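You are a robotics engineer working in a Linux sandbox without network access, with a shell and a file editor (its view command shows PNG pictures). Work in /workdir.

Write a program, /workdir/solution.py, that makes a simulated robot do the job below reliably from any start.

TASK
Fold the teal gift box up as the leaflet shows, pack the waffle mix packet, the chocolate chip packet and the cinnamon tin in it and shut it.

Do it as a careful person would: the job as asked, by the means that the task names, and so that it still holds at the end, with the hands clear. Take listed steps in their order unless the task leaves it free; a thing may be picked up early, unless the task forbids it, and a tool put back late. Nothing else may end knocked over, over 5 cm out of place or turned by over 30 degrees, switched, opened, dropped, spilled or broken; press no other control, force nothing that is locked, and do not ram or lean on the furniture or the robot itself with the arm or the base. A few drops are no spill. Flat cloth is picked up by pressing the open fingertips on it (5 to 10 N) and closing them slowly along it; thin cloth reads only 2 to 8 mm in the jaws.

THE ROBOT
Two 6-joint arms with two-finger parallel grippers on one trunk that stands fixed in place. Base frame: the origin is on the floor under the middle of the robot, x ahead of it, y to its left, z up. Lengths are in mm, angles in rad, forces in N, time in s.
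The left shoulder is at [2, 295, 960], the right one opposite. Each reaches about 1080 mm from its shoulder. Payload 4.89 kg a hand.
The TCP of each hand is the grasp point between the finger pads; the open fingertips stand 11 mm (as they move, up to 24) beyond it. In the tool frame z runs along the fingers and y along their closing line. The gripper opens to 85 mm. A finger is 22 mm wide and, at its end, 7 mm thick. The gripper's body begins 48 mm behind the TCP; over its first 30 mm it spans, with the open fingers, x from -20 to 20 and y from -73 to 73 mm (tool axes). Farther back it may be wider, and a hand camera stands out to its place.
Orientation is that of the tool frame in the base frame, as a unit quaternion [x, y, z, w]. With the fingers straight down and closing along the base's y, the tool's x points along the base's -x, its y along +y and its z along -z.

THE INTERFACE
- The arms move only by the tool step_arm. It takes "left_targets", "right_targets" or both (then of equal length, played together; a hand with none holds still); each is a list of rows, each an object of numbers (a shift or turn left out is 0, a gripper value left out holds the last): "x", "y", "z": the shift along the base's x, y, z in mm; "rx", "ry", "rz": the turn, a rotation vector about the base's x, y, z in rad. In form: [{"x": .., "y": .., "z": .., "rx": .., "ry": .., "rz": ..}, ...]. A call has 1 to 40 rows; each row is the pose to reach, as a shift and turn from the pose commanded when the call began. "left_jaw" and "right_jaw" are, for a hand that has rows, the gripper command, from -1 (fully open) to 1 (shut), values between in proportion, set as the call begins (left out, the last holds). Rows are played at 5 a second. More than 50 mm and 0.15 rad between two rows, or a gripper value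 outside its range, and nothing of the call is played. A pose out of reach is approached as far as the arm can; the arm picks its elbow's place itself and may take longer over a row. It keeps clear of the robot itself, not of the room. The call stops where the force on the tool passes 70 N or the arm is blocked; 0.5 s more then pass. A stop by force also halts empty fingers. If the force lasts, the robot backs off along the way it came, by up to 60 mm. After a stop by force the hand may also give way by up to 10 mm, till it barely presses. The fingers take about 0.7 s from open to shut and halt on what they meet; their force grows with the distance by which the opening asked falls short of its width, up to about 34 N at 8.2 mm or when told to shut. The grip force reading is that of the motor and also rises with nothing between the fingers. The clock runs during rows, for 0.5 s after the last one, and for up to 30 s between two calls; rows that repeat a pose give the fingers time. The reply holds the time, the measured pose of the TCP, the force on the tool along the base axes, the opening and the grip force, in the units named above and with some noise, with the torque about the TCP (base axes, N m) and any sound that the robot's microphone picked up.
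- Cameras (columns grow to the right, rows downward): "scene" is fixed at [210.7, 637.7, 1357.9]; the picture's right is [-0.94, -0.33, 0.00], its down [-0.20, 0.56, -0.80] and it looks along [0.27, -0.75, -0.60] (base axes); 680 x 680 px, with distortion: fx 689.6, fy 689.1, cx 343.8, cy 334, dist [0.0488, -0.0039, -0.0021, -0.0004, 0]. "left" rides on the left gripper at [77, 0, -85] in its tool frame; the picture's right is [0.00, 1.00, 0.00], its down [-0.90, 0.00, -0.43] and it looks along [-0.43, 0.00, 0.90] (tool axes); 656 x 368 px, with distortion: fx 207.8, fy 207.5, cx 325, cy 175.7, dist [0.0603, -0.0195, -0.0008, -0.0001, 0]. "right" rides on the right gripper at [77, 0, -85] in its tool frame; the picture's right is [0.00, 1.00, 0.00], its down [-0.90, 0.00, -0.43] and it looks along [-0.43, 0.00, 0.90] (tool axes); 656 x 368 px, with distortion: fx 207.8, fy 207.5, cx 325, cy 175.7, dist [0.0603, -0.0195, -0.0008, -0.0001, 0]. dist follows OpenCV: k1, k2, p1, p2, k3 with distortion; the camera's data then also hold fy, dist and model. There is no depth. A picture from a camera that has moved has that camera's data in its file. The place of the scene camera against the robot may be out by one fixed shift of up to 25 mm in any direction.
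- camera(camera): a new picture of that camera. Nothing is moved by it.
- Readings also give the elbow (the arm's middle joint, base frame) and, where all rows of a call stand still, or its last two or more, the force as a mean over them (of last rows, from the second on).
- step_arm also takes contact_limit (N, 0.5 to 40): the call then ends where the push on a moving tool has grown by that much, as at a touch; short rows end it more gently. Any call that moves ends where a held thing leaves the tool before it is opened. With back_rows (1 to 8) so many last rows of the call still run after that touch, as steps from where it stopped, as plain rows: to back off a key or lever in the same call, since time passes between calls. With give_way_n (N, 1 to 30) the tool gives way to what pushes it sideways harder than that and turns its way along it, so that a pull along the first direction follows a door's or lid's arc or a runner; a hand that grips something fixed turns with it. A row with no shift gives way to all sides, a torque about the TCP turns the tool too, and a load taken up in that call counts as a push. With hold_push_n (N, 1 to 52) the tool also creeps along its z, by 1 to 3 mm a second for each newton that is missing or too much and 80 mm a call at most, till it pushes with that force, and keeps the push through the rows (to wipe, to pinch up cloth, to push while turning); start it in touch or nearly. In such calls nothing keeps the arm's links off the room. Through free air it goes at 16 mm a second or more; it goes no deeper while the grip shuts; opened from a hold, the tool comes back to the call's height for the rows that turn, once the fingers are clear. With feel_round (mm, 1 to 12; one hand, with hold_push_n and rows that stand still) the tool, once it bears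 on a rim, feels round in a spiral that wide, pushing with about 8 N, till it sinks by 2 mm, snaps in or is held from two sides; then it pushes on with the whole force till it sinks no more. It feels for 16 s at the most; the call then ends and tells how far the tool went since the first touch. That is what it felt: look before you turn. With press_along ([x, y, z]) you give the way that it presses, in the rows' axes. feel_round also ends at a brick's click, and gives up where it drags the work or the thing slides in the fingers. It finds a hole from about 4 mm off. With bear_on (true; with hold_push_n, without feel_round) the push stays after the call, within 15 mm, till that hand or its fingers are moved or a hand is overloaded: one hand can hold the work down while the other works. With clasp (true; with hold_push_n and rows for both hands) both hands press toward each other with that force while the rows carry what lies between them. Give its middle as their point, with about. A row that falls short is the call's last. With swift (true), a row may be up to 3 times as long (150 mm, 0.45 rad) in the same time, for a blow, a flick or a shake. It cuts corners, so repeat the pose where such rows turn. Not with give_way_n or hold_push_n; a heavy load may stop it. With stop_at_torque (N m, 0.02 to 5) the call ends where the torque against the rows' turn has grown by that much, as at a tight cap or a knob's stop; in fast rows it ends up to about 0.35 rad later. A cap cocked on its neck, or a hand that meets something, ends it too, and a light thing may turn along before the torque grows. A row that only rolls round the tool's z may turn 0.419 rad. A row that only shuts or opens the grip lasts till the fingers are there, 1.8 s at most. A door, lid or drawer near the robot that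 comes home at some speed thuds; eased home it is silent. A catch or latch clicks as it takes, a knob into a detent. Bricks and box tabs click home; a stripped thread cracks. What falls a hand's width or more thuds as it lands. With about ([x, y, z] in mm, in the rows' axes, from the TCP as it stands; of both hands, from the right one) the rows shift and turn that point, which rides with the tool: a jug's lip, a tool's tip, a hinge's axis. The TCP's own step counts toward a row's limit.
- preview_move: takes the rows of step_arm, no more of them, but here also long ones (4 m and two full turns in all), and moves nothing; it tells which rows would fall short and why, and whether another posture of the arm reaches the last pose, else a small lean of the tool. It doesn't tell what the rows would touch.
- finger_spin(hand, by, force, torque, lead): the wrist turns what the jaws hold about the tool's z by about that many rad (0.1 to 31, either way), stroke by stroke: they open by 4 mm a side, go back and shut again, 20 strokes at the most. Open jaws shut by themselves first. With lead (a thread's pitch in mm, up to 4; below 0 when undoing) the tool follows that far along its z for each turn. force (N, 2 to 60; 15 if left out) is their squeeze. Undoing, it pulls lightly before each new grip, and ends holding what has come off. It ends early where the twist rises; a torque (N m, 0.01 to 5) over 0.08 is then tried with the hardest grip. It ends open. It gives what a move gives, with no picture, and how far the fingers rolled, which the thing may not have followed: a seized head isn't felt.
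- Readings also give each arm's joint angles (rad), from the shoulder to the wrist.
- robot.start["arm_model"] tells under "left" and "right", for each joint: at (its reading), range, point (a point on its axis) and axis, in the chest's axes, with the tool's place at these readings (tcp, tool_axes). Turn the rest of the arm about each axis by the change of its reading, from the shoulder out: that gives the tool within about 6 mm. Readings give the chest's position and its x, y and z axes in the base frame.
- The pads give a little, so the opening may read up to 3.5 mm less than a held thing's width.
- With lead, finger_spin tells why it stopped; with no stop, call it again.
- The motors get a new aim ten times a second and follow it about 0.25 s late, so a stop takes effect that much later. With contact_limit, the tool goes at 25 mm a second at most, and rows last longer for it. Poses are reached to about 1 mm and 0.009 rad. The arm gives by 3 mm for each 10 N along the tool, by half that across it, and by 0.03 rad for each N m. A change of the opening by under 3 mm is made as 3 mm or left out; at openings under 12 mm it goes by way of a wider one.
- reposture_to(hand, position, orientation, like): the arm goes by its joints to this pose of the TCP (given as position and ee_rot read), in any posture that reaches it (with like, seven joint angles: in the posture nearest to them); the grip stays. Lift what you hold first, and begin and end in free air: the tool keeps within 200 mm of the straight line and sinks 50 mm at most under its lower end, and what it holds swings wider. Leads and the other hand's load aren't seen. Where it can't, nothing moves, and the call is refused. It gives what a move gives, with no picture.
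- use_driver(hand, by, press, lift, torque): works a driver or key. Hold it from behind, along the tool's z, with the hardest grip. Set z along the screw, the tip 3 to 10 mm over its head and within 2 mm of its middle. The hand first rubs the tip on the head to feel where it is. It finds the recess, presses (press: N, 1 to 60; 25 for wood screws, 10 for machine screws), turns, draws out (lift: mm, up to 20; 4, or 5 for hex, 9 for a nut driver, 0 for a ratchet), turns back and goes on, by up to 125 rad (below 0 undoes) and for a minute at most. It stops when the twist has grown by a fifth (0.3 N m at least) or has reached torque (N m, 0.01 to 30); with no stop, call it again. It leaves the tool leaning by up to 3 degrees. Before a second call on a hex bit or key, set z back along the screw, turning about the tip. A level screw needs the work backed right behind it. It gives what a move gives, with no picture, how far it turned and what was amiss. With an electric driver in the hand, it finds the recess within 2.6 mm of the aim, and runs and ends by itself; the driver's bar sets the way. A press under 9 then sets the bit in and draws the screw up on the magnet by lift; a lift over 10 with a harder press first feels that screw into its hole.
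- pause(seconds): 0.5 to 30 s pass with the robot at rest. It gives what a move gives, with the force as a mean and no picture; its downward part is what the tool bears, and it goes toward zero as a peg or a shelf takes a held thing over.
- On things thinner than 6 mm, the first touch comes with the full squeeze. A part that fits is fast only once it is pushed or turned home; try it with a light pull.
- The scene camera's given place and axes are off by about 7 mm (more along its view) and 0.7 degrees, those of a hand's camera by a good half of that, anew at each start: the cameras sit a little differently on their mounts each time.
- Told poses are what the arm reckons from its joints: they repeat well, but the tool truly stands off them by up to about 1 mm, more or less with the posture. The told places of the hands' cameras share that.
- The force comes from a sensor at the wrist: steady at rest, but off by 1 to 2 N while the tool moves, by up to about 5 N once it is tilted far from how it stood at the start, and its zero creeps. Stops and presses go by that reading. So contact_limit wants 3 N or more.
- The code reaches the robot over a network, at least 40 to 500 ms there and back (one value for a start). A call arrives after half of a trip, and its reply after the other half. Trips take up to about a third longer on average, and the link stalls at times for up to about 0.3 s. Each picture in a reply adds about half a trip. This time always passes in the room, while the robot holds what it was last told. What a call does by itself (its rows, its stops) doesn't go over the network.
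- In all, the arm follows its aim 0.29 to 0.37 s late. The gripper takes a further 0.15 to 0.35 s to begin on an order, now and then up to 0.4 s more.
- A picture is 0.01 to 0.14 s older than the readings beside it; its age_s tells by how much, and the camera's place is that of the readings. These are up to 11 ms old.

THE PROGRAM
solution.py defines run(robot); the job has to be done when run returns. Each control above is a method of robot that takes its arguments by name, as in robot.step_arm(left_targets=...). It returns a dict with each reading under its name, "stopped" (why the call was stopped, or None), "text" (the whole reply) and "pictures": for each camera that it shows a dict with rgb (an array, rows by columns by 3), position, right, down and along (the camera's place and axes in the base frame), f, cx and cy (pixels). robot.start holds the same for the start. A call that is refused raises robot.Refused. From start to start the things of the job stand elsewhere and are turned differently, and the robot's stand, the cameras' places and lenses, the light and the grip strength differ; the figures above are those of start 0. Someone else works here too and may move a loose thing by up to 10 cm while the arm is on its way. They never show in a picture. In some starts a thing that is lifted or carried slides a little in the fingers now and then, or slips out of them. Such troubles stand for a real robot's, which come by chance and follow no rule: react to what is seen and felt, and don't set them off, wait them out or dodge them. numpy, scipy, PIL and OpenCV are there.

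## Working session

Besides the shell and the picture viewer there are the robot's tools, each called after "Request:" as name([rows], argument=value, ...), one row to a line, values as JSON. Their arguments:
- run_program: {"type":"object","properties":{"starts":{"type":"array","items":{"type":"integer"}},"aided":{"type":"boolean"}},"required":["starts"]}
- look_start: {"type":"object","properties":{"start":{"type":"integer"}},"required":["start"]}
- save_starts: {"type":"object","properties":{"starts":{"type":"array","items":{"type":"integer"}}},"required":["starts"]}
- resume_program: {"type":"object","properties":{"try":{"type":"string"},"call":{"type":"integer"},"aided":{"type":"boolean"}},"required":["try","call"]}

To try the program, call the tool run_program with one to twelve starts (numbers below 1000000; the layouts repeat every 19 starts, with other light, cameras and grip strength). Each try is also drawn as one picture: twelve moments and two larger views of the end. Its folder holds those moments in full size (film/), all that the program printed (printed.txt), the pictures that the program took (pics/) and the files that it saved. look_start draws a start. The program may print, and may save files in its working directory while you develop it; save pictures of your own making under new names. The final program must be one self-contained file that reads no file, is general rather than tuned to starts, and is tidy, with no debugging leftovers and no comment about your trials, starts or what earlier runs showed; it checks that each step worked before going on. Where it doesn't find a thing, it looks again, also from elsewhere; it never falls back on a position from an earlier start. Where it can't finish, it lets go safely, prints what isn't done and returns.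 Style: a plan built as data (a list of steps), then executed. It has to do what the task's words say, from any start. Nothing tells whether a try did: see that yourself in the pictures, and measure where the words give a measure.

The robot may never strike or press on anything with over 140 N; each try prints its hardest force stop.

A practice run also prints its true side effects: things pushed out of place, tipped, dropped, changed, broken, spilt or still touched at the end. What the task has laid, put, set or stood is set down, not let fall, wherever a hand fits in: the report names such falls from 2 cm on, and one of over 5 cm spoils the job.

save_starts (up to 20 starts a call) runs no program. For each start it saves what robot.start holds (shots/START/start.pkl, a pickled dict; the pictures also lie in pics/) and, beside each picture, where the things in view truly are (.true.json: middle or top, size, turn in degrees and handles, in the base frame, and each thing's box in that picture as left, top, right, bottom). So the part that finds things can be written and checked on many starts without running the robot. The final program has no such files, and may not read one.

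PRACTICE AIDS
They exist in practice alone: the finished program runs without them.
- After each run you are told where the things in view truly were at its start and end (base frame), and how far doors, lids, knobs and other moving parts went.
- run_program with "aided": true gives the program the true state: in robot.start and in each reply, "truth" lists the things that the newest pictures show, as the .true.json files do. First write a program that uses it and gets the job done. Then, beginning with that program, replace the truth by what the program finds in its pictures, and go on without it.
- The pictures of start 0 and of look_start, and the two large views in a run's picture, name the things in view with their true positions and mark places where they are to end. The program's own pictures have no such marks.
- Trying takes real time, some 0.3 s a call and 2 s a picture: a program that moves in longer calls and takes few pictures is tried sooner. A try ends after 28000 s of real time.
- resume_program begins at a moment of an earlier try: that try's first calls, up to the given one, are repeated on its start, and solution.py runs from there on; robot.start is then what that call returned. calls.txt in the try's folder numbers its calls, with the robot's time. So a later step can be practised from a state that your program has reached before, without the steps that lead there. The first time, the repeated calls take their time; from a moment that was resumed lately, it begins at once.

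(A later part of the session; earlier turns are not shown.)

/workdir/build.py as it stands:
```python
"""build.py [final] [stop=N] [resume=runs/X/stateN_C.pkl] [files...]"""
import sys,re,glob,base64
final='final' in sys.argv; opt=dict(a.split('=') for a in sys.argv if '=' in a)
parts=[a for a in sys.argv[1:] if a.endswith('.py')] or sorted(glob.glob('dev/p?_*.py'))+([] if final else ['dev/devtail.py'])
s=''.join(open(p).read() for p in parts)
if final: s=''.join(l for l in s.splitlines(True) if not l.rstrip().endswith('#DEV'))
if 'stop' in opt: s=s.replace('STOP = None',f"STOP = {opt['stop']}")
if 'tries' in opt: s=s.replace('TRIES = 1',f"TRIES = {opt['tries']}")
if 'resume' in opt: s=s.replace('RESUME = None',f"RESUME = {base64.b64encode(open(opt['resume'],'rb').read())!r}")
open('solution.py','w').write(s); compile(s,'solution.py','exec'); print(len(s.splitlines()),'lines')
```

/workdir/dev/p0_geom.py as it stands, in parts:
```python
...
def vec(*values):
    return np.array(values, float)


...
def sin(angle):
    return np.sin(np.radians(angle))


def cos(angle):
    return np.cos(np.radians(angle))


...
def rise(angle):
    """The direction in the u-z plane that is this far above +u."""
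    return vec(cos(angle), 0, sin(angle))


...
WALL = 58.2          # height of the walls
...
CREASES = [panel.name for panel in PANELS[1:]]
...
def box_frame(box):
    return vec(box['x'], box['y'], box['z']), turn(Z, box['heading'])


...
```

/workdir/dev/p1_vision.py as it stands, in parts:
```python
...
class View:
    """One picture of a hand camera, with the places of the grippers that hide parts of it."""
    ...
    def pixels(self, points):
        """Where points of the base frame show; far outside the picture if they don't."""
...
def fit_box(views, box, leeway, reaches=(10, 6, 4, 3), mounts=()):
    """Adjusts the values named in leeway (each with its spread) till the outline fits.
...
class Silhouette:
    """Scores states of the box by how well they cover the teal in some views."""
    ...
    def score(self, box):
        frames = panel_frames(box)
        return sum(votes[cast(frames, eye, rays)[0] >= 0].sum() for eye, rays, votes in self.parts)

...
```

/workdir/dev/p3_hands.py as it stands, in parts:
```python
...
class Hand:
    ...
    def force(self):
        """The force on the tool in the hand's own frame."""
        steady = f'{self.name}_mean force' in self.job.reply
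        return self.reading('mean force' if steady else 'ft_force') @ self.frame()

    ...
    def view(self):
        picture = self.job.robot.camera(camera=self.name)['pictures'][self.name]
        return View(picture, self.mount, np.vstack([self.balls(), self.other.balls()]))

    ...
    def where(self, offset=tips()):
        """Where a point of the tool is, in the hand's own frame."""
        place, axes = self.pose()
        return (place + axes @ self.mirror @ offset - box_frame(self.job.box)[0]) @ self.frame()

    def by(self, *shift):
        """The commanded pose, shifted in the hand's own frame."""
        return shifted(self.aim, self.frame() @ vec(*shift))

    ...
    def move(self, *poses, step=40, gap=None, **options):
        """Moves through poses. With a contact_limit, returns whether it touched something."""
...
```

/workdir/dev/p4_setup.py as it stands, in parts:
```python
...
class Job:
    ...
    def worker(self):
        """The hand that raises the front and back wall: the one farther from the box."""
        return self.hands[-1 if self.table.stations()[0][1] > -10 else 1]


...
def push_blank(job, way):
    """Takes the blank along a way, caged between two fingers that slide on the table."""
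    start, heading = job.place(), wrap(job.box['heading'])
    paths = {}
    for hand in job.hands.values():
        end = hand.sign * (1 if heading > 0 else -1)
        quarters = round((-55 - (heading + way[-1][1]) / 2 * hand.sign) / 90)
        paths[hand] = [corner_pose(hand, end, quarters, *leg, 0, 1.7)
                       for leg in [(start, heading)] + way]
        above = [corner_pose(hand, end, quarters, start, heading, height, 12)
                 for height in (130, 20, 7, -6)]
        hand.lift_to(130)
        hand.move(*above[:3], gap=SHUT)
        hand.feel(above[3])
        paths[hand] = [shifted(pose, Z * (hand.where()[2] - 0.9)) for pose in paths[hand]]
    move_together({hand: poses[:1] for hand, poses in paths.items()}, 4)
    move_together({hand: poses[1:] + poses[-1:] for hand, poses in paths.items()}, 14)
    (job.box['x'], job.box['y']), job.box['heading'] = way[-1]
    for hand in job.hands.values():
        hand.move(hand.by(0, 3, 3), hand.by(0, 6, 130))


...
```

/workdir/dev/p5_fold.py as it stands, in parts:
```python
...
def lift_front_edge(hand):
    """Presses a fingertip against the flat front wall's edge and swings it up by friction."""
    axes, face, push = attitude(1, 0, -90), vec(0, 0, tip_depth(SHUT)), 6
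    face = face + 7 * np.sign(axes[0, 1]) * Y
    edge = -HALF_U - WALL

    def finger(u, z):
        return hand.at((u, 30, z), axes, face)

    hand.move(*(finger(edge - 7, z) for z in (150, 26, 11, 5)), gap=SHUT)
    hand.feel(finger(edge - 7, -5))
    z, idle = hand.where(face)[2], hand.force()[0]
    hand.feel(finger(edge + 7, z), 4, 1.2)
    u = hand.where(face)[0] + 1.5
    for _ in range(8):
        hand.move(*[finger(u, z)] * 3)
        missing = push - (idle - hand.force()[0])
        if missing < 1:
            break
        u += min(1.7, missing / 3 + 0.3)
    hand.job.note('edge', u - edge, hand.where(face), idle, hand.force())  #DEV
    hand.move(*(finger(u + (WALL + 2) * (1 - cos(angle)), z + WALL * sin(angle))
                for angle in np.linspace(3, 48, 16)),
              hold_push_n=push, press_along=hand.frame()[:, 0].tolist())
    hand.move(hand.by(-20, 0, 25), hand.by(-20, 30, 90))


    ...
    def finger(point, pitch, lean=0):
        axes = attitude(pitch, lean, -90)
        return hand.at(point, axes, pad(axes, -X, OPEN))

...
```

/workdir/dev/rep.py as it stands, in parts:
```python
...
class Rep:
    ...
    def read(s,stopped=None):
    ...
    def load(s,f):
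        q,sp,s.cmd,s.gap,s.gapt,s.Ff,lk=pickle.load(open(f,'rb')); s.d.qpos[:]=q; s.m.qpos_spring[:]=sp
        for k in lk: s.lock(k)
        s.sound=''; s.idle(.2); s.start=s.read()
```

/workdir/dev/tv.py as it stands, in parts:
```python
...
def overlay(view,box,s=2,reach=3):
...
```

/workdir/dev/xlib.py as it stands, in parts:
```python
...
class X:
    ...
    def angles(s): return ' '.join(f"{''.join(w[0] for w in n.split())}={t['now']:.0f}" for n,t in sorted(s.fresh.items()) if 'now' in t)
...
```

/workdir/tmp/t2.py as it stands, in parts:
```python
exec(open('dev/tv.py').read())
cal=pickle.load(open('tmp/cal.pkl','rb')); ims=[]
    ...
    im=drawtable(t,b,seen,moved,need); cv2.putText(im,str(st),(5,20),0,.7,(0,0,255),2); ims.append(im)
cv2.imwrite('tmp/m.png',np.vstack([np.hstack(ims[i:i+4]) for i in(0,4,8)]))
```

Request:
run_program(starts=[37,35,21], aided=true)

```text
start 37: the program ran to its end; ended at 333 s after 167 calls; force stops 0; side effects: gift is still touched; picture: runs/041_start37/film.png
truly, at the start (base frame, mm): teal gift box middle [509.0, -94.0, 741.0], turned -128.0 degrees; waffle mix packet middle [658.0, 281.0, 749.0], turned -154.0 degrees; teal gift box inside top [512.0, -96.0, 742.0], turned -128.0 degrees; chocolate chip packet middle [710.0, -125.0, 750.0], turned -103.0 degrees; cinnamon tin middle [616.0, -247.0, 750.0], turned 129.0 degrees; teal gift box left front ear middle [514.0, 47.0, 741.0], turned to -0.0 degrees (shut 90.0, open 0.0); teal gift box left inner wall middle [622.0, 49.0, 741.0], turned to 0.0 degrees (shut 90.0, open 0.0); teal gift box left wall top middle [603.0, 25.0, 741.0], turned to 0.0 degrees (shut 90.0, open 0.0); teal gift box left outer wall middle [583.0,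 1.0, 741.0], turned to 0.0 degrees (shut 90.0, open 0.0); teal gift box right lid wing middle [578.0, -281.0, 741.0], turned to 0.0 degrees (shut 90.0, open 0.0); teal gift box front wall middle [443.0, -41.0, 741.0], turned to -0.0 degrees (shut 90.0, open 0.0); teal gift box left back ear middle [644.0, -57.0, 741.0], turned to 0.0 degrees (shut 90.0, open 0.0); teal gift box tuck flap middle [705.0, -248.0, 741.0], turned to 0.0 degrees (shut 90.0, open 0.0); teal gift box lid middle [641.0, -198.0, 741.0], turned to -0.0 degrees (shut 90.0, open 0.0); sausage patty middle [547.0, 391.0, 753.0], turned -87.0 degrees; teal gift box right back ear middle [504.0, -234.0, 741.0], turned to 0.0 degrees (shut 90.0, open 0.0)
truly, at the end (base frame, mm): teal gift box middle [452.0, 19.0, 741.0], turned -91.0 degrees; waffle mix packet middle [658.0, 281.0, 749.0], turned -154.0 degrees; teal gift box inside top [456.0, 19.0, 742.0], turned -91.0 degrees; chocolate chip packet middle [725.0, 140.0, 748.0], turned 180.0 degrees; cinnamon tin middle [677.0, 206.0, 748.0], turned -171.0 degrees; teal gift box back wall middle [537.0, 18.0, 741.0], turned to 0.0 degrees (shut 90.0, open 0.0); teal gift box left outer wall middle [454.0, 139.0, 741.0], turned to 0.0 degrees (shut 90.0, open 0.0); teal gift box left back ear middle [538.0, 131.0, 741.0], turned to 0.0 degrees (shut 90.0, open 0.0); teal gift box front wall middle [367.0, 21.0, 741.0], turned to 0.2 degrees (shut 90.0, open 0.0); teal gift box left wall top middle [455.0, 171.0, 741.0], turned to -0.0 degrees (shut 90.0, open 0.0); teal gift box left front ear middle [371.0, 134.0, 741.0], turned to -0.0 degrees (shut 90.0, open 0.0); teal gift box left inner wall middle [456.0, 202.0, 741.0], turned to -0.0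 degrees (shut 90.0, open 0.0); teal gift box lid middle [621.0, 16.0, 741.0], turned to -0.0 degrees (shut 90.0, open 0.0); teal gift box right outer wall middle [449.0, -101.0, 741.0], turned to 0.0 degrees (shut 90.0, open 0.0); teal gift box right back ear middle [533.0, -95.0, 741.0], turned to 0.8 degrees (shut 90.0, open 0.0); teal gift box left lid wing middle [624.0, 120.0, 741.0], turned to 0.0 degrees (shut 90.0, open 0.0)
truly, parts that move: teal gift box left front ear turns from 90 (shut) to 0 (open) degrees: -0 at the start, -0.1 to -0 on the way, -0 at the end; teal gift box left inner wall turns from 90 (shut) to 0 (open) degrees: 0 at the start, 0 to 0 on the way, -0 at the end; teal gift box left wall top turns from 90 (shut) to 0 (open) degrees: 0 at the start, 0 to 0 on the way, -0 at the end; teal gift box left outer wall turns from 90 (shut) to 0 (open) degrees: 0 at the start, 0 to 0 on the way, 0 at the end; teal gift box right lid wing turns from 90 (shut) to 0 (open) degrees: 0 at the start, 0 to 0 on the way, 0 at the end; teal gift box front wall turns from 90 (shut) to 0 (open) degrees: -0 at the start, -0.1 to 0.2 on the way, 0.2 at the end; teal gift box left back ear turns from 90 (shut) to 0 (open) degrees: 0 at the start, 0 to 0 on the way, 0 at the end; teal gift box tuck flap turns from 90 (shut) to 0 (open) degrees: 0 at the start, 0 to 0 on the way, 0 at the end
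raise the front wall: its edge did not come up

start 35: the program ran to its end; ended at 106 s after 47 calls; force stops 0; side effects: none; picture: runs/041_start35/film.png
truly, at the start (base frame, mm): teal gift box middle [546.0, -121.0, 741.0], turned 14.0 degrees; waffle mix packet middle [723.0, 136.0, 749.0], turned -90.0 degrees; teal gift box inside top [545.0, -117.0, 742.0], turned 14.0 degrees; chocolate chip packet middle [613.0, -313.0, 748.0], turned -74.0 degrees; cinnamon tin middle [684.0, -276.0, 748.0], turned -31.0 degrees; teal gift box left front ear middle [457.0, -230.0, 741.0], turned to -0.0 degrees (shut 90.0, open 0.0); teal gift box right lid wing middle [605.0, 70.0, 741.0], turned to 0.0 degrees (shut 90.0, open 0.0); teal gift box front wall middle [567.0, -203.0, 741.0], turned to 0.0 degrees (shut 90.0, open 0.0); teal gift box tuck flap middle [484.0, 121.0, 741.0], turned to -0.0 degrees (shut 90.0, open 0.0); tomato slice middle [630.0, 291.0, 752.0], turned -87.0 degrees; sausage patty middle [547.0, 291.0, 753.0], turned -87.0 degrees; teal gift box lid middle [504.0, 43.0, 741.0], turned to -0.0 degrees (shut 90.0, open 0.0); teal gift box right back ear middle [635.0, -12.0, 741.0], turned to 0.0 degrees (shut 90.0, open 0.0); teal gift box left outer wall middle [430.0, -151.0, 741.0], turned to -0.0 degrees (shut 90.0, open 0.0); teal gift box left wall top middle [400.0, -158.0, 741.0], turned to 0.0 degrees (shut 90.0, open 0.0); teal gift box left inner wall middle [370.0, -166.0, 741.0], turned to 0.0 degrees (shut 90.0, open 0.0)
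truly, at the end (base frame, mm): teal gift box middle [546.0, -121.0, 741.0], turned 14.0 degrees; waffle mix packet middle [744.0, 173.0, 749.0], turned -90.0 degrees; teal gift box inside top [545.0, -117.0, 742.0], turned 14.0 degrees; chocolate chip packet middle [613.0, -313.0, 748.0], turned -74.0 degrees; cinnamon tin middle [684.0, -276.0, 748.0], turned -31.0 degrees; teal gift box left lid wing middle [403.0, 18.0, 741.0], turned to 0.0 degrees (shut 90.0, open 0.0); teal gift box lid middle [504.0, 43.0, 741.0], turned to 0.0 degrees (shut 90.0, open 0.0); teal gift box tuck flap middle [484.0, 121.0, 741.0], turned to -0.0 degrees (shut 90.0, open 0.0); teal gift box left back ear middle [416.0, -68.0, 741.0], turned to 0.0 degrees (shut 90.0, open 0.0); teal gift box back wall middle [525.0, -38.0, 741.0], turned to -0.0 degrees (shut 90.0, open 0.0); teal gift box right back ear middle [635.0, -12.0, 741.0], turned to 0.0 degrees (shut 90.0, open 0.0); teal gift box right lid wing middle [605.0, 70.0, 741.0], turned to 0.0 degrees (shut 90.0, open 0.0); teal gift box right outer wall middle [662.0, -91.0, 741.0], turned to -0.0 degrees (shut 90.0, open 0.0); teal gift box left outer wall middle [430.0, -151.0, 741.0], turned to -0.0 degrees (shut 90.0, open 0.0); teal gift box left wall top middle [400.0, -158.0, 741.0], turned to -0.0 degrees (shut 90.0, open 0.0); teal gift box left inner wall middle [370.0, -166.0, 741.0], turned to -0.0 degrees (shut 90.0, open 0.0)
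truly, parts that move: teal gift box left front ear turns from 90 (shut) to 0 (open) degrees: -0 at the start, -0 to -0 on the way, 0 at the end; teal gift box right lid wing turns from 90 (shut) to 0 (open) degrees: 0 at the start, 0 to 0 on the way, 0 at the end; teal gift box front wall turns from 90 (shut) to 0 (open) degrees: 0 at the start, 0 to 0 on the way, 0 at the end; teal gift box tuck flap turns from 90 (shut) to 0 (open) degrees: -0 at the start, -0 to -0 on the way, -0 at the end; teal gift box lid turns from 90 (shut) to 0 (open) degrees: -0 at the start, -0 to -0 on the way, 0 at the end; teal gift box right back ear turns from 90 (shut) to 0 (open) degrees: 0 at the start, 0 to 0 on the way, 0 at the end; teal gift box left outer wall turns from 90 (shut) to 0 (open) degrees: -0 at the start, -0 to -0 on the way, -0 at the end; teal gift box left wall top turns from 90 (shut) to 0 (open) degrees: 0 at the start, 0 to 0 on the way, -0 at the end
lay the flat box ready: the left hand could not reach its aim

start 21: the program ran to its end; ended at 147 s after 60 calls; force stops 0; side effects: none; picture: runs/041_start21/film.png
truly, at the start (base frame, mm): teal gift box middle [397.0, -23.0, 741.0], turned -86.0 degrees; waffle mix packet middle [560.0, 249.0, 749.0], turned -160.0 degrees; teal gift box inside top [401.0, -23.0, 742.0], turned -86.0 degrees; chocolate chip packet middle [558.0, -232.0, 748.0], turned -42.0 degrees; cinnamon tin middle [704.0, -275.0, 748.0], turned -114.0 degrees; teal gift box left lid wing middle [559.0, 93.0, 741.0], turned to 0.0 degrees (shut 90.0, open 0.0); teal gift box left back ear middle [472.0, 95.0, 741.0], turned to 0.0 degrees (shut 90.0, open 0.0); teal gift box right lid wing middle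 [574.0, -115.0, 741.0], turned to 0.0 degrees (shut 90.0, open 0.0); teal gift box right inner wall middle [409.0, -205.0, 741.0], turned to 0.0 degrees (shut 90.0, open 0.0); tomato slice middle [580.0, 341.0, 752.0], turned -87.0 degrees; teal gift box right back ear middle [488.0, -130.0, 741.0], turned to 0.0 degrees (shut 90.0, open 0.0); teal gift box lid middle [565.0, -11.0, 741.0], turned to -0.0 degrees (shut 90.0, open 0.0); gift box leaflet middle [801.0, 7.0, 873.0], turned -96.0 degrees; sausage patty middle [497.0, 341.0, 753.0], turned -87.0 degrees; teal gift box tuck flap middle [646.0, -6.0, 741.0], turned to -0.0 degrees (shut 90.0, open 0.0); teal gift box right wall top middle [407.0, -174.0, 741.0], turned to 0.0 degrees (shut 90.0, open 0.0)
truly, at the end (base frame, mm): teal gift box middle [397.0, -23.0, 741.0], turned -86.0 degrees; waffle mix packet middle [607.0, 216.0, 749.0], turned 180.0 degrees; teal gift box inside top [401.0, -23.0, 742.0], turned -86.0 degrees; chocolate chip packet middle [579.0, -230.0, 748.0], turned 90.0 degrees; cinnamon tin middle [704.0, -275.0, 748.0], turned -114.0 degrees; teal gift box left back ear middle [472.0, 95.0, 741.0], turned to 0.0 degrees (shut 90.0, open 0.0); teal gift box left inner wall middle [384.0, 159.0, 741.0], turned to -0.0 degrees (shut 90.0, open 0.0); teal gift box left wall top middle [386.0, 128.0, 741.0], turned to -0.0 degrees (shut 90.0, open 0.0); teal gift box left outer wall middle [388.0, 97.0, 741.0], turned to -0.0 degrees (shut 90.0, open 0.0); teal gift box left lid wing middle [559.0, 93.0, 741.0], turned to 0.0 degrees (shut 90.0, open 0.0); teal gift box back wall middle [482.0, -17.0, 741.0], turned to -0.0 degrees (shut 90.0, open 0.0); teal gift box left front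 ear middle [305.0, 84.0, 741.0], turned to -0.0 degrees (shut 90.0, open 0.0); sausage patty middle [497.0, 341.0, 753.0], turned -87.0 degrees; cheese square middle [414.0, 341.0, 751.0], turned -87.0 degrees; teal gift box lid middle [565.0, -11.0, 741.0], turned to 0.0 degrees (shut 90.0, open 0.0); tomato slice middle [580.0, 341.0, 752.0], turned -87.0 degrees
truly, parts that move: teal gift box left lid wing turns from 90 (shut) to 0 (open) degrees: 0 at the start, 0 to 0 on the way, 0 at the end; teal gift box left back ear turns from 90 (shut) to 0 (open) degrees: 0 at the start, 0 to 0 on the way, 0 at the end; teal gift box right lid wing turns from 90 (shut) to 0 (open) degrees: 0 at the start, 0 to 0 on the way, 0 at the end; teal gift box right inner wall turns from 90 (shut) to 0 (open) degrees: 0 at the start, 0 to 0 on the way, -0 at the end; teal gift box right back ear turns from 90 (shut) to 0 (open) degrees: 0 at the start, 0 to 0 on the way, 0 at the end; teal gift box lid turns from 90 (shut) to 0 (open) degrees: -0 at the start, -0 to -0 on the way, 0 at the end; teal gift box tuck flap turns from 90 (shut) to 0 (open) degrees: -0 at the start, -0 to -0 on the way, -0 at the end; teal gift box right wall top turns from 90 (shut) to 0 (open) degrees: 0 at the start, 0 to 0 on the way, -0 at the end
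lay the flat box ready: the left hand could not reach its aim
```

```bash
cd /workdir; cat > lg.sh <<'EOF'
# lg.sh run start [from-step]
awk -v s="===== ${3:-0} " 'index($0,s){f=1} f' runs/$1_start$2/log.txt | grep -v "\] saw\|carried" | sed -E 's/; the commanded pose is now the measured one//; s/  +/ /g' | cut -c1-${W:-210}
EOF
for s in 37 35 21; do echo == $s; sh lg.sh 041 $s 2; done
```

```text
== 37
[58] ===== 2 lay the flat box ready t 129 real 167
[61] LOOK blank [508.3 -92.8 -38.2] err [-0.7 1.2 -0.2] n=314 1.00
[72] LOOK blank [460. 22.6 -3.5] err [0. 0.6 0.5] n=306 1.00
[83] LOOK blank [449.6 20.7 -0.9] err [-0.4 0.7 0.1] n=297 1.00
[83] ===== 3 raise the front wall t 182 real 261
[87] LOOK left right [449.7 21.4 -1. ] err [-0.3 1.4 -0. ] n=602 1.00
[100] edge 4.0 [-111.7 29.6 -0.3] -0.2 [-6. 0.5 1. ]
[104] LOOK right [450.2 20.4 -1.2] err [-0.8 0.4 -0.2] n=205 1.00
[109] LOOK left right [450. 21.3 -1.1] err [-1. 1.3 -0.1] n=602 1.00
[121] edge 3.5 [-111.8 30.2 -0.2] -0.0 [-7. 1.1 4.2]
[125] LOOK right [450.7 20.1 -1.2] err [-0.3 0.1 -0.2] n=205 1.00
[130] LOOK left right [450.5 21.4 -1.1] err [-0.5 1.4 -0.1] n=600 1.00
[142] edge 3.0 [-111.8 29.5 -0.2] -0.2 [-6.2 0.8 4. ]
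[146] LOOK right [451.2 20.2 -1.3] err [ 0.2 0.2 -0.3] n=203 1.00
[151] LOOK left right [450.7 21.1 -1.1] err [-0.3 1.1 -0.1] n=605 1.00
[163] edge 3.4 [-111.8 30.3 -0.3] -0.0 [-5.1 0.4 2.9]
[167] LOOK right [451.3 19.8 -1.2] err [-0.7 0.8 -0.2] n=201 1.00
[167] TROUBLE its edge did not come up raise_front_wall:1408 > require:924
== 35
[42] ===== 2 lay the flat box ready t 95 real 130
[46] LOOK blank [ 546.1 -120.7 104.4] err [0.1 0.3 0.4] n=325 1.00
[47] # left left hand out of reach, approached as far as the arm can: row 11 (row 11: the arm would meet the other arm; short by 4.0 mm and 0.017 rad) [197. 100. 166.2] F [0.1 0.1 0.2]
[47] TROUBLE the left hand could not reach its aim slide_blank:1239 > push_blank:1218 > move:853 > play:846
== 21
[56] ===== 2 lay the flat box ready t 138 real 177
[59] LOOK blank [398.4 -22.8 4.1] err [1.4 0.2 0.1] n=300 1.00
[60] # left left hand out of reach, approached as far as the arm can: row 8 (row 8: the arm would meet the other arm; short by 13.0 mm and 0.0 rad) [ 77.1 174.1 136.5] F [ 0.1 0.4 -0.1]
[60] TROUBLE the left hand could not reach its aim slide_blank:1239 > push_blank:1218 > move:853 > play:846
```

```bash
cd /workdir; ls runs | tr '\n' ' ' | cut -c1-900; echo; for r in 018_start5 018_start8 018_start26 019_start26 019_start8 020_start8; do [ -d runs/$r ] && { echo "## $r"; head -3 runs/$r/printed.txt | cut -c1-200; grep -n "def lift\|keep\|  lift(" runs/$r/solution.py | cut -c1-230; }; done; sed -n '88,102p' runs/041_start37/calls.txt | cut -c1-200
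```

```text
002_start2 003_start2 004_start2 005_start2 006_start2 007_start2 008_start7 009_start7 010_start7 011_start7 012_start7 013_start7 014_start7 015_start7 016_start7 017_start26 018_start26 018_start5 018_start8 019_start8 020_start8 021_start8 022_start8 023_start8 024_start8 025_start8 026_start8 027_start8 028_start8 029_start8 030_start8 031_start8 032_start8 033_start8 034_start8 035_start8 036_start8 037_start8 038_start19 038_start20 038_start22 038_start25 038_start28 038_start29 038_start31 038_start32 038_start33 038_start35 038_start36 038_start37 039_start32 040_start21 040_start35 040_start37 041_start21 041_start35 041_start37 

## 018_start5
  edge -4.7 cmd 3.4 meas 1.4 z0 -0.3 -0.5 k 4 [6.4 0.6 0.4] end [ 5.   0.4 -1.1]
[13] lift: [ 0.3 -1.   1. ] -15.0 0 fw=48 | F [-6.5  2.5 40.3] [-5.   0.1  1.4]
[16] free: [ 0.3 -1.   1. ] -15.0 0 fw=20 | F [-7.8  2.2 41.4] [-0.2 -0.5  0.7]
127:def lift(x,h,B,hinge,L,V,RR,amax=48,N=6,high=130):
152:    lift(x,h,np.eye(3),55.7,58.3,V,R,high=150); chk('lift',('right',))
## 018_start8
  edge -4.8 cmd 4.7 meas 2.7 z0 0.3 0.2 k 5 [ 6.1  0.8 -0.7] end [ 4.   0.3 -0.9]
[14] lift: [ 1.  -0.1  1. ] 5.0 0 fw=47 | F [-6.9  2.4 39.8] [-4.1 -0.4  1.1]
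[17] free: [ 1.  -0.1  1. ] 5.0 0 fw=20 | F [-8.2  2.  39.8] [0.3 0.1 0.2]
127:def lift(x,h,B,hinge,L,V,RR,amax=48,N=6,high=130):
152:    lift(x,h,np.eye(3),55.7,58.3,V,R,high=150); chk('lift',('right',))
## 018_start26
  edge -5.8 cmd 5.1 meas 3.2 z0 0.2 0.1 k 6 [ 5.8  0.3 -0.4] end [ 0.6 -0.3  0.4]
[15] lift: [ 1.  -0.1  1. ] 6.0 0 fw=6 | F [-6.3  6.8 40.3] [-0.3  0.2 -0.1]
[18] free: [ 1.  -0.1  1. ] 6.0 0 fw=6 | F [-6.6  6.3 40.6] [ 0.5 -1.5  1.6]
127:def lift(x,h,B,hinge,L,V,RR,amax=48,N=6,high=130):
152:    lift(x,h,np.eye(3),55.7,58.3,V,R,high=150); chk('lift',('right',))
## 019_start8
  resync right 1 [ 1.5  0.9 -1.4]
  resync left 2 [-1.8  1.5 -2.3]
[9] ear over: [0. 0. 1.] 5.0 0 fw=75 lfe=-11 rfe=148 | F [-2.5  3.7 24.1] [ 0.4 -0.3  0.1]
127:def lift(x,h,B,hinge,L,V,RR,amax=48,N=6,high=130,keep=True):
139:    x.rows({h:[T(u0+L*(1-np.cos(t)),z0+L*np.sin(t)) for t in np.radians(np.linspace(0,amax,int(amax/3)+1))[1:]]},**(dict(hold_push_n=N,press_along=list(x.B@B[:,0])) if keep else {}))
152:    lift(x,h,np.eye(3),55.7,58.3,V,R,high=150); chk('lift',('right',))
186:    lift(x,h,Rz(90),151,59.5,0,Rz(-90)@DOWN,amax=60,high=100); chk('lift',(h,'scene'))
## 020_start8
  resync right 1 [ 1.3  0.7 -1. ]
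  resync left 3 [-1.9  1.3 -3.2]
[9] grip: [0. 0. 1.] 5.0 0 fw=90 lfe=-4 rfe=-4 | F [-0.6  0.4  0.6] [-0.1  0.2  0.2]
127:def lift(x,h,B,hinge,L,V,RR,amax=48,N=6,high=130,keep=True):
139:    x.rows({h:[T(u0+L*(1-np.cos(t)),z0+L*np.sin(t)) for t in np.radians(np.linspace(0,amax,int(amax/3)+1))[1:]]},**(dict(hold_push_n=N,press_along=list(x.B@B[:,0])) if keep else {}))
152:    lift(x,h,np.eye(3),55.7,58.3,V,R,high=150); chk('lift',('right',))
88 192.6 s step_arm
89 194.6 s step_arm
90 196.2 s step_arm
91 199.5 s step_arm
92 201.4 s step_arm
93 202.6 s step_arm
94 203.9 s step_arm
95 205.3 s step_arm
96 206.7 s step_arm
97 208.1 s step_arm
98 209.4 s step_arm
99 210.8 s step_arm
100 212.2 s step_arm
101 216.2 s step_arm
102 217.7 s step_arm
```

```bash
cd /workdir; python3 - <<'EOF'
p='dev/p5_fold.py'; s=open(p).read()
a=s.index("    for _ in range(8):\n        hand.move(*[finger(u, z)] * 3)"); b=s.index("    hand.move(hand.by(-20, 0, 25)")
s=s[:a]+'''
    def swing(angles):
        """Follows the edge round the crease, and returns how much push is then missing."""
        hand.move(*(finger(u + WALL * (1 - cos(angle)), z + WALL * sin(angle)) for angle in angles))
        return push - (idle - hand.force()) @ rise(-angles[-1])

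    for _ in range(8):
        missing = swing([0] * 3)
        if missing < 1:
            break
        u += min(1.7, missing / 3 + 0.3)
    hand.job.note('edge', u - edge, hand.where(face), idle, hand.force())  #DEV
    for angle in range(0, 48, 12):
        missing = swing(angle + vec(3, 6, 9, 12, 12))
        hand.job.note('  lift', angle + 12, missing, hand.force())  #DEV
        u += np.clip(missing / 3, 0, 1)
'''+s[b:]
s=s.replace("z, idle = hand.where(face)[2], hand.force()[0]","z, idle = hand.where(face)[2], hand.force() * X")
open(p,'w').write(s)
p='dev/p4_setup.py'; s=open(p).read()
s=s.replace('''    paths = {}
    for hand in job.hands.values():
        end =''','''    paths = {}
    for hand in (job.worker(), job.worker().other):
        end =''')
s=s.replace("*leg, 0, 1.7)","*leg, 0, 0.7)")
open(p,'w').write(s)
EOF
python3 build.py resume=runs/041_start37/state3_83.pkl
```

```text
1992 lines
```

Request:
resume_program(try="041_start37", call=83, aided=true)

```text
start 37: the program crashed; ended at 348 s after 91 calls; force stops 0; side effects: gift front is still touched; gift left inner is still touched; picture: runs/042_start37/film.png
truly, at the start (base frame, mm): teal gift box middle [509.0, -94.0, 741.0], turned -128.0 degrees; waffle mix packet middle [658.0, 281.0, 749.0], turned -154.0 degrees; teal gift box inside top [512.0, -96.0, 742.0], turned -128.0 degrees; chocolate chip packet middle [710.0, -125.0, 750.0], turned -103.0 degrees; cinnamon tin middle [616.0, -247.0, 750.0], turned 129.0 degrees; teal gift box left front ear middle [514.0, 47.0, 741.0], turned to -0.0 degrees (shut 90.0, open 0.0); teal gift box left inner wall middle [622.0, 49.0, 741.0], turned to 0.0 degrees (shut 90.0, open 0.0); teal gift box left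 wall top middle [603.0, 25.0, 741.0], turned to 0.0 degrees (shut 90.0, open 0.0); teal gift box left outer wall middle [583.0, 1.0, 741.0], turned to 0.0 degrees (shut 90.0, open 0.0); teal gift box right lid wing middle [578.0, -281.0, 741.0], turned to 0.0 degrees (shut 90.0, open 0.0); teal gift box front wall middle [443.0, -41.0, 741.0], turned to -0.0 degrees (shut 90.0, open 0.0); teal gift box left back ear middle [644.0, -57.0, 741.0], turned to 0.0 degrees (shut 90.0, open 0.0); teal gift box tuck flap middle [705.0, -248.0, 741.0], turned to 0.0 degrees (shut 90.0, open 0.0); teal gift box lid middle [641.0, -198.0, 741.0], turned to -0.0 degrees (shut 90.0, open 0.0); sausage patty middle [547.0, 391.0, 753.0], turned -87.0 degrees; teal gift box right back ear middle [504.0, -234.0, 741.0], turned to 0.0 degrees (shut 90.0, open 0.0)
truly, at the end (base frame, mm): teal gift box middle [474.0, 14.0, 743.0], turned -83.0 degrees; waffle mix packet middle [658.0, 281.0, 749.0], turned -154.0 degrees; teal gift box inside top [478.0, 14.0, 744.0], turned -83.0 degrees; chocolate chip packet middle [725.0, 140.0, 748.0], turned 180.0 degrees; cinnamon tin middle [677.0, 206.0, 748.0], turned -171.0 degrees; teal gift box left inner wall middle [451.0, 194.0, 741.0], turned to 2.6 degrees (shut 90.0, open 0.0); teal gift box left wall top middle [455.0, 164.0, 741.0], turned to 1.6 degrees (shut 90.0, open 0.0); teal gift box front wall middle [418.0, 6.0, 772.0], turned to 89.8 degrees (shut 90.0, open 0.0); teal gift box right front ear middle [430.0, -106.0, 768.0], turned to -4.5 degrees (shut 90.0, open 0.0); teal gift box left outer wall middle [459.0, 133.0, 743.0], turned to -5.6 degrees (shut 90.0, open 0.0); teal gift box left front ear middle [402.0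, 118.0, 773.0], turned to -4.5 degrees (shut 90.0, open 0.0); teal gift box right outer wall middle [488.0, -105.0, 741.0], turned to 1.4 degrees (shut 90.0, open 0.0); teal gift box left back ear middle [528.0, 134.0, 770.0], turned to -1.2 degrees (shut 90.0, open 0.0); teal gift box right wall top middle [492.0, -137.0, 741.0], turned to 0.3 degrees (shut 90.0, open 0.0); teal gift box back wall middle [543.0, 22.0, 769.0], turned to 62.6 degrees (shut 90.0, open 0.0); teal gift box right back ear middle [556.0, -91.0, 765.0], turned to -1.2 degrees (shut 90.0, open 0.0)
truly, parts that move: teal gift box left front ear turns from 90 (shut) to 0 (open) degrees: -0 at the start, -15.8 to -0 on the way, -4.5 at the end; teal gift box left inner wall turns from 90 (shut) to 0 (open) degrees: 0 at the start, 0 to 2.6 on the way, 2.6 at the end; teal gift box left wall top turns from 90 (shut) to 0 (open) degrees: 0 at the start, -0.4 to 2.7 on the way, 1.6 at the end; teal gift box left outer wall turns from 90 (shut) to 0 (open) degrees: 0 at the start, -5.6 to 5.8 on the way, -5.6 at the end; teal gift box right lid wing turns from 90 (shut) to 0 (open) degrees: 0 at the start, 0 to 0 on the way, 0 at the end; teal gift box front wall turns from 90 (shut) to 0 (open) degrees: -0 at the start, -0.1 to 146.3 on the way, 89.8 at the end; teal gift box left back ear turns from 90 (shut) to 0 (open) degrees: 0 at the start, -1.2 to 1.7 on the way, -1.2 at the end; teal gift box tuck flap turns from 90 (shut) to 0 (open) degrees: 0 at the start, -1.9 to 3.9 on the way, 0.1 at the end
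Traceback (most recent call last):
  File "solution.py", line 1991, in run
    try: _run(_Robot(robot))
         ~~~~^^^^^^^^^^^^^^^
  File "solution.py", line 1905, in run
    step.action(job, *step.arguments)
    ~~~~~~~~~~~^^^^^^^^^^^^^^^^^^^^^^
  File "solution.py", line 1495, in centre_box
    look(job)
    ~~~~^^^^^
  File "solution.py", line 1289, in look
    fit = fit_box(views, silhouette.search(box, options, 2), leeway)
  File "solution.py", line 342, in fit_box
    trust = np.concatenate([match[2] for match in matches]) ** 2 / 4
            ~~~~~~~~~~~~~~^^^^^^^^^^^^^^^^^^^^^^^^^^^^^^^^^
ValueError: need at least one array to concatenate
```

```bash
cd /workdir; sh lg.sh 042 37 3; ls runs/042_start37 runs/042_start37/film
```

```text
[83] ===== 3 raise the front wall t 182 real 0
[87] LOOK left right [449.6 21.9 -1. ] err [-0.4 1.9 -0. ] n=604 1.00
[99] edge 3.8 [-111.8 29.9 -0.2] [-0.5 -0. 0. ] [-7.4 0.7 4.3]
[100] lift 12 0.5 [-6.2 -0.2 -0.5]
[101] lift 24 1.2 [-5.8 0.1 0. ]
[102] lift 36 -0.6 [-7.1 1.2 2.2]
[103] lift 48 0.3 [-5.7 0.6 3. ]
[106] LOOK right [450.2 20.6 -1.1] err [-0.8 0.6 -0.1] n=198 0.99 fw=12(20)
[111] LOOK left right [450.2 21.5 -1. ] err [-0.8 1.5 0. ] n=599 1.00 fw=18
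[121] edge -1.1 [-116.2 30.4 -0.2] [0.3 0. 0. ] [-5.6 -1.2 3.6]
[122] lift 12 5.0 [-0.8 0.2 -0.5]
[123] lift 24 4.4 [-1.5 -0.1 0. ]
[124] lift 36 3.9 [-2.6 0.5 -0.4]
[125] lift 48 5.4 [-0.3 -0.2 0.2]
[128] LOOK right [450.7 20.5 -1.1] err [-0.3 0.5 -0.1] n=203 1.00 fw=16(21)
[134] LOOK right [450.8 20. -1.1] err [-1.2 0. -0.1] n=186 0.97 fw=75 lfe=-0(-5)
[134] ===== 4 raise the back wall t 274 real 194
[139] LOOK left right [450.8 21.3 -1. ] err [-1.2 1.3 -0. ] n=586 0.97 fw=75 lfe=-2 rfe=-2(-5)
[142] pinched front wall 1.9 36.3 [0. 0.2 0.8]
[161] lid held at 88.3 [2.8 1. 5.4]
[168] LOOK right [444.3 18.7 -0.3] err [-0.7 -0.3 -0.3] n=242 0.98 fw=75 bw=64 lfe=-3 rfe=-3?
[168] ===== 5 bring the box between the hands t 338 real 350
[169] LOOK right [444.2 18.9 -0.3] err [-0.8 -0.1 -0.3] n=242 0.98 fw=75 bw=64 lfe=-4 rfe=-4?
[172] pinched front wall 1.9 36.4 [-0.5 -0.3 1.1]
[174] # right [-56.1 43.7 25.1] F [ -3. -16.7 0.4]
runs/042_start37:
calls.txt
film
film.png
log.txt
look106.pkl
look111.pkl
look128.pkl
look134.pkl
look139.pkl
look168.pkl
look169.pkl
look87.pkl
pics
printed.txt
solution.py
state3_83.pkl
state4_134.pkl
state5_168.pkl

runs/042_start37/film:
00_0s.png
01_18s.png
02_43s.png
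03_85s.png
04_102s.png
05_124s.png
06_154s.png
07_184s.png
08_217s.png
09_259s.png
10_305s.png
11_348s.png
```

```bash
cd /workdir; cat >> dev/tv.py <<'EOF'
def loadlook(f):
    d=pickle.load(open(f,'rb')); V=[]
    for s in d['views']:
        v=View.__new__(View); vars(v).update(s); v.rgb=v.rgb.astype(np.float32); V.append(v)
    T=d['truth']; tb=dict(d['box'])
    for n in CREASES:
        if n in T: tb[n]=T[n]['now']
    return V,d['prior'],d['box'],tb,T
def crop(im,view,box,s=2,w=640,h=420):
    c=view.pixels(box_frame(box)[0][None]+vec(30,0,50))[0]*s; x=int(np.clip(c[0]-w/2,0,im.shape[1]-w)); y=int(np.clip(c[1]-h/2,0,im.shape[0]-h)); return im[y:y+h,x:x+w]
EOF
cat > tmp/ov.py <<'EOF'
import sys; exec(open('dev/tv.py').read())
ims=[]
for f in sys.argv[1:]:
    V,prior,box,tb,T=loadlook(f)
    for v in V:
        im=np.ascontiguousarray(crop(overlay(v,box),v,box)); cv2.putText(im,f.split('/')[-1],(5,15),0,.5,(0,255,255)); ims.append(im)
if len(ims)%2: ims.append(ims[0]*0)
cv2.imwrite('tmp/m.png',np.vstack([np.hstack(ims[i:i+2]) for i in range(0,len(ims),2)]))
EOF
python3 tmp/ov.py runs/042_start37/look106.pkl runs/042_start37/look168.pkl
cat > tmp/t1.py <<'EOF'
exec(open('dev/tv.py').read())
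V,prior,box,tb,T=loadlook('runs/042_start37/look106.pkl')
t=time.time(); S=Silhouette(V,prior); print(time.time()-t,[len(p[1]) for p in S.parts])
t=time.time(); print([round(S.score({**prior,'front wall':a})) for a in range(-10,60,5)],time.time()-t)
t=time.time(); S=Silhouette(V,prior,2); print([round(S.score({**prior,'front wall':a})) for a in range(-10,60,5)],time.time()-t)
lee=dict(x=5,y=5,heading=3,**dict.fromkeys(CREASES,2))
for a in (0,10,20,30):
  for sp in (8,25):
    t=time.time(); f=fit_box(V,{**prior,'front wall':a},{**lee,'front wall':sp}); print(a,sp,round(f.box['front wall'],1),round(f.doubt['front wall'],1),f.matched,round(f.box['left front ear'],1),round(time.time()-t,2))
EOF
python3 tmp/t1.py
```

```text
0.009353399276733398 [5922]
[1203, 1210, 1219, 1223, 1220, 1220, 1221, 1220, 1219, 1218, 1213, 1202, 1192, 1182] 0.05199575424194336Traceback (most recent call last):
  File "/workdir/tmp/t1.py", line 5, in <module>
    t=time.time(); S=Silhouette(V,prior,2); print([round(S.score({**prior,'front wall':a})) for a in range(-10,60,5)],time.time()-t)
                     ~~~~~~~~~~^^^^^^^^^^^
  File "<string>", line 373, in __init__
  File "<string>", line 238, in colours
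cv2.error: OpenCV(4.12.0) /io/opencv/modules/imgproc/src/imgwarp.cpp:1713: error: (-215:Assertion failed) dst.cols < SHRT_MAX && dst.rows < SHRT_MAX && src.cols < SHRT_MAX && src.rows < SHRT_MAX in function 'remap'
```

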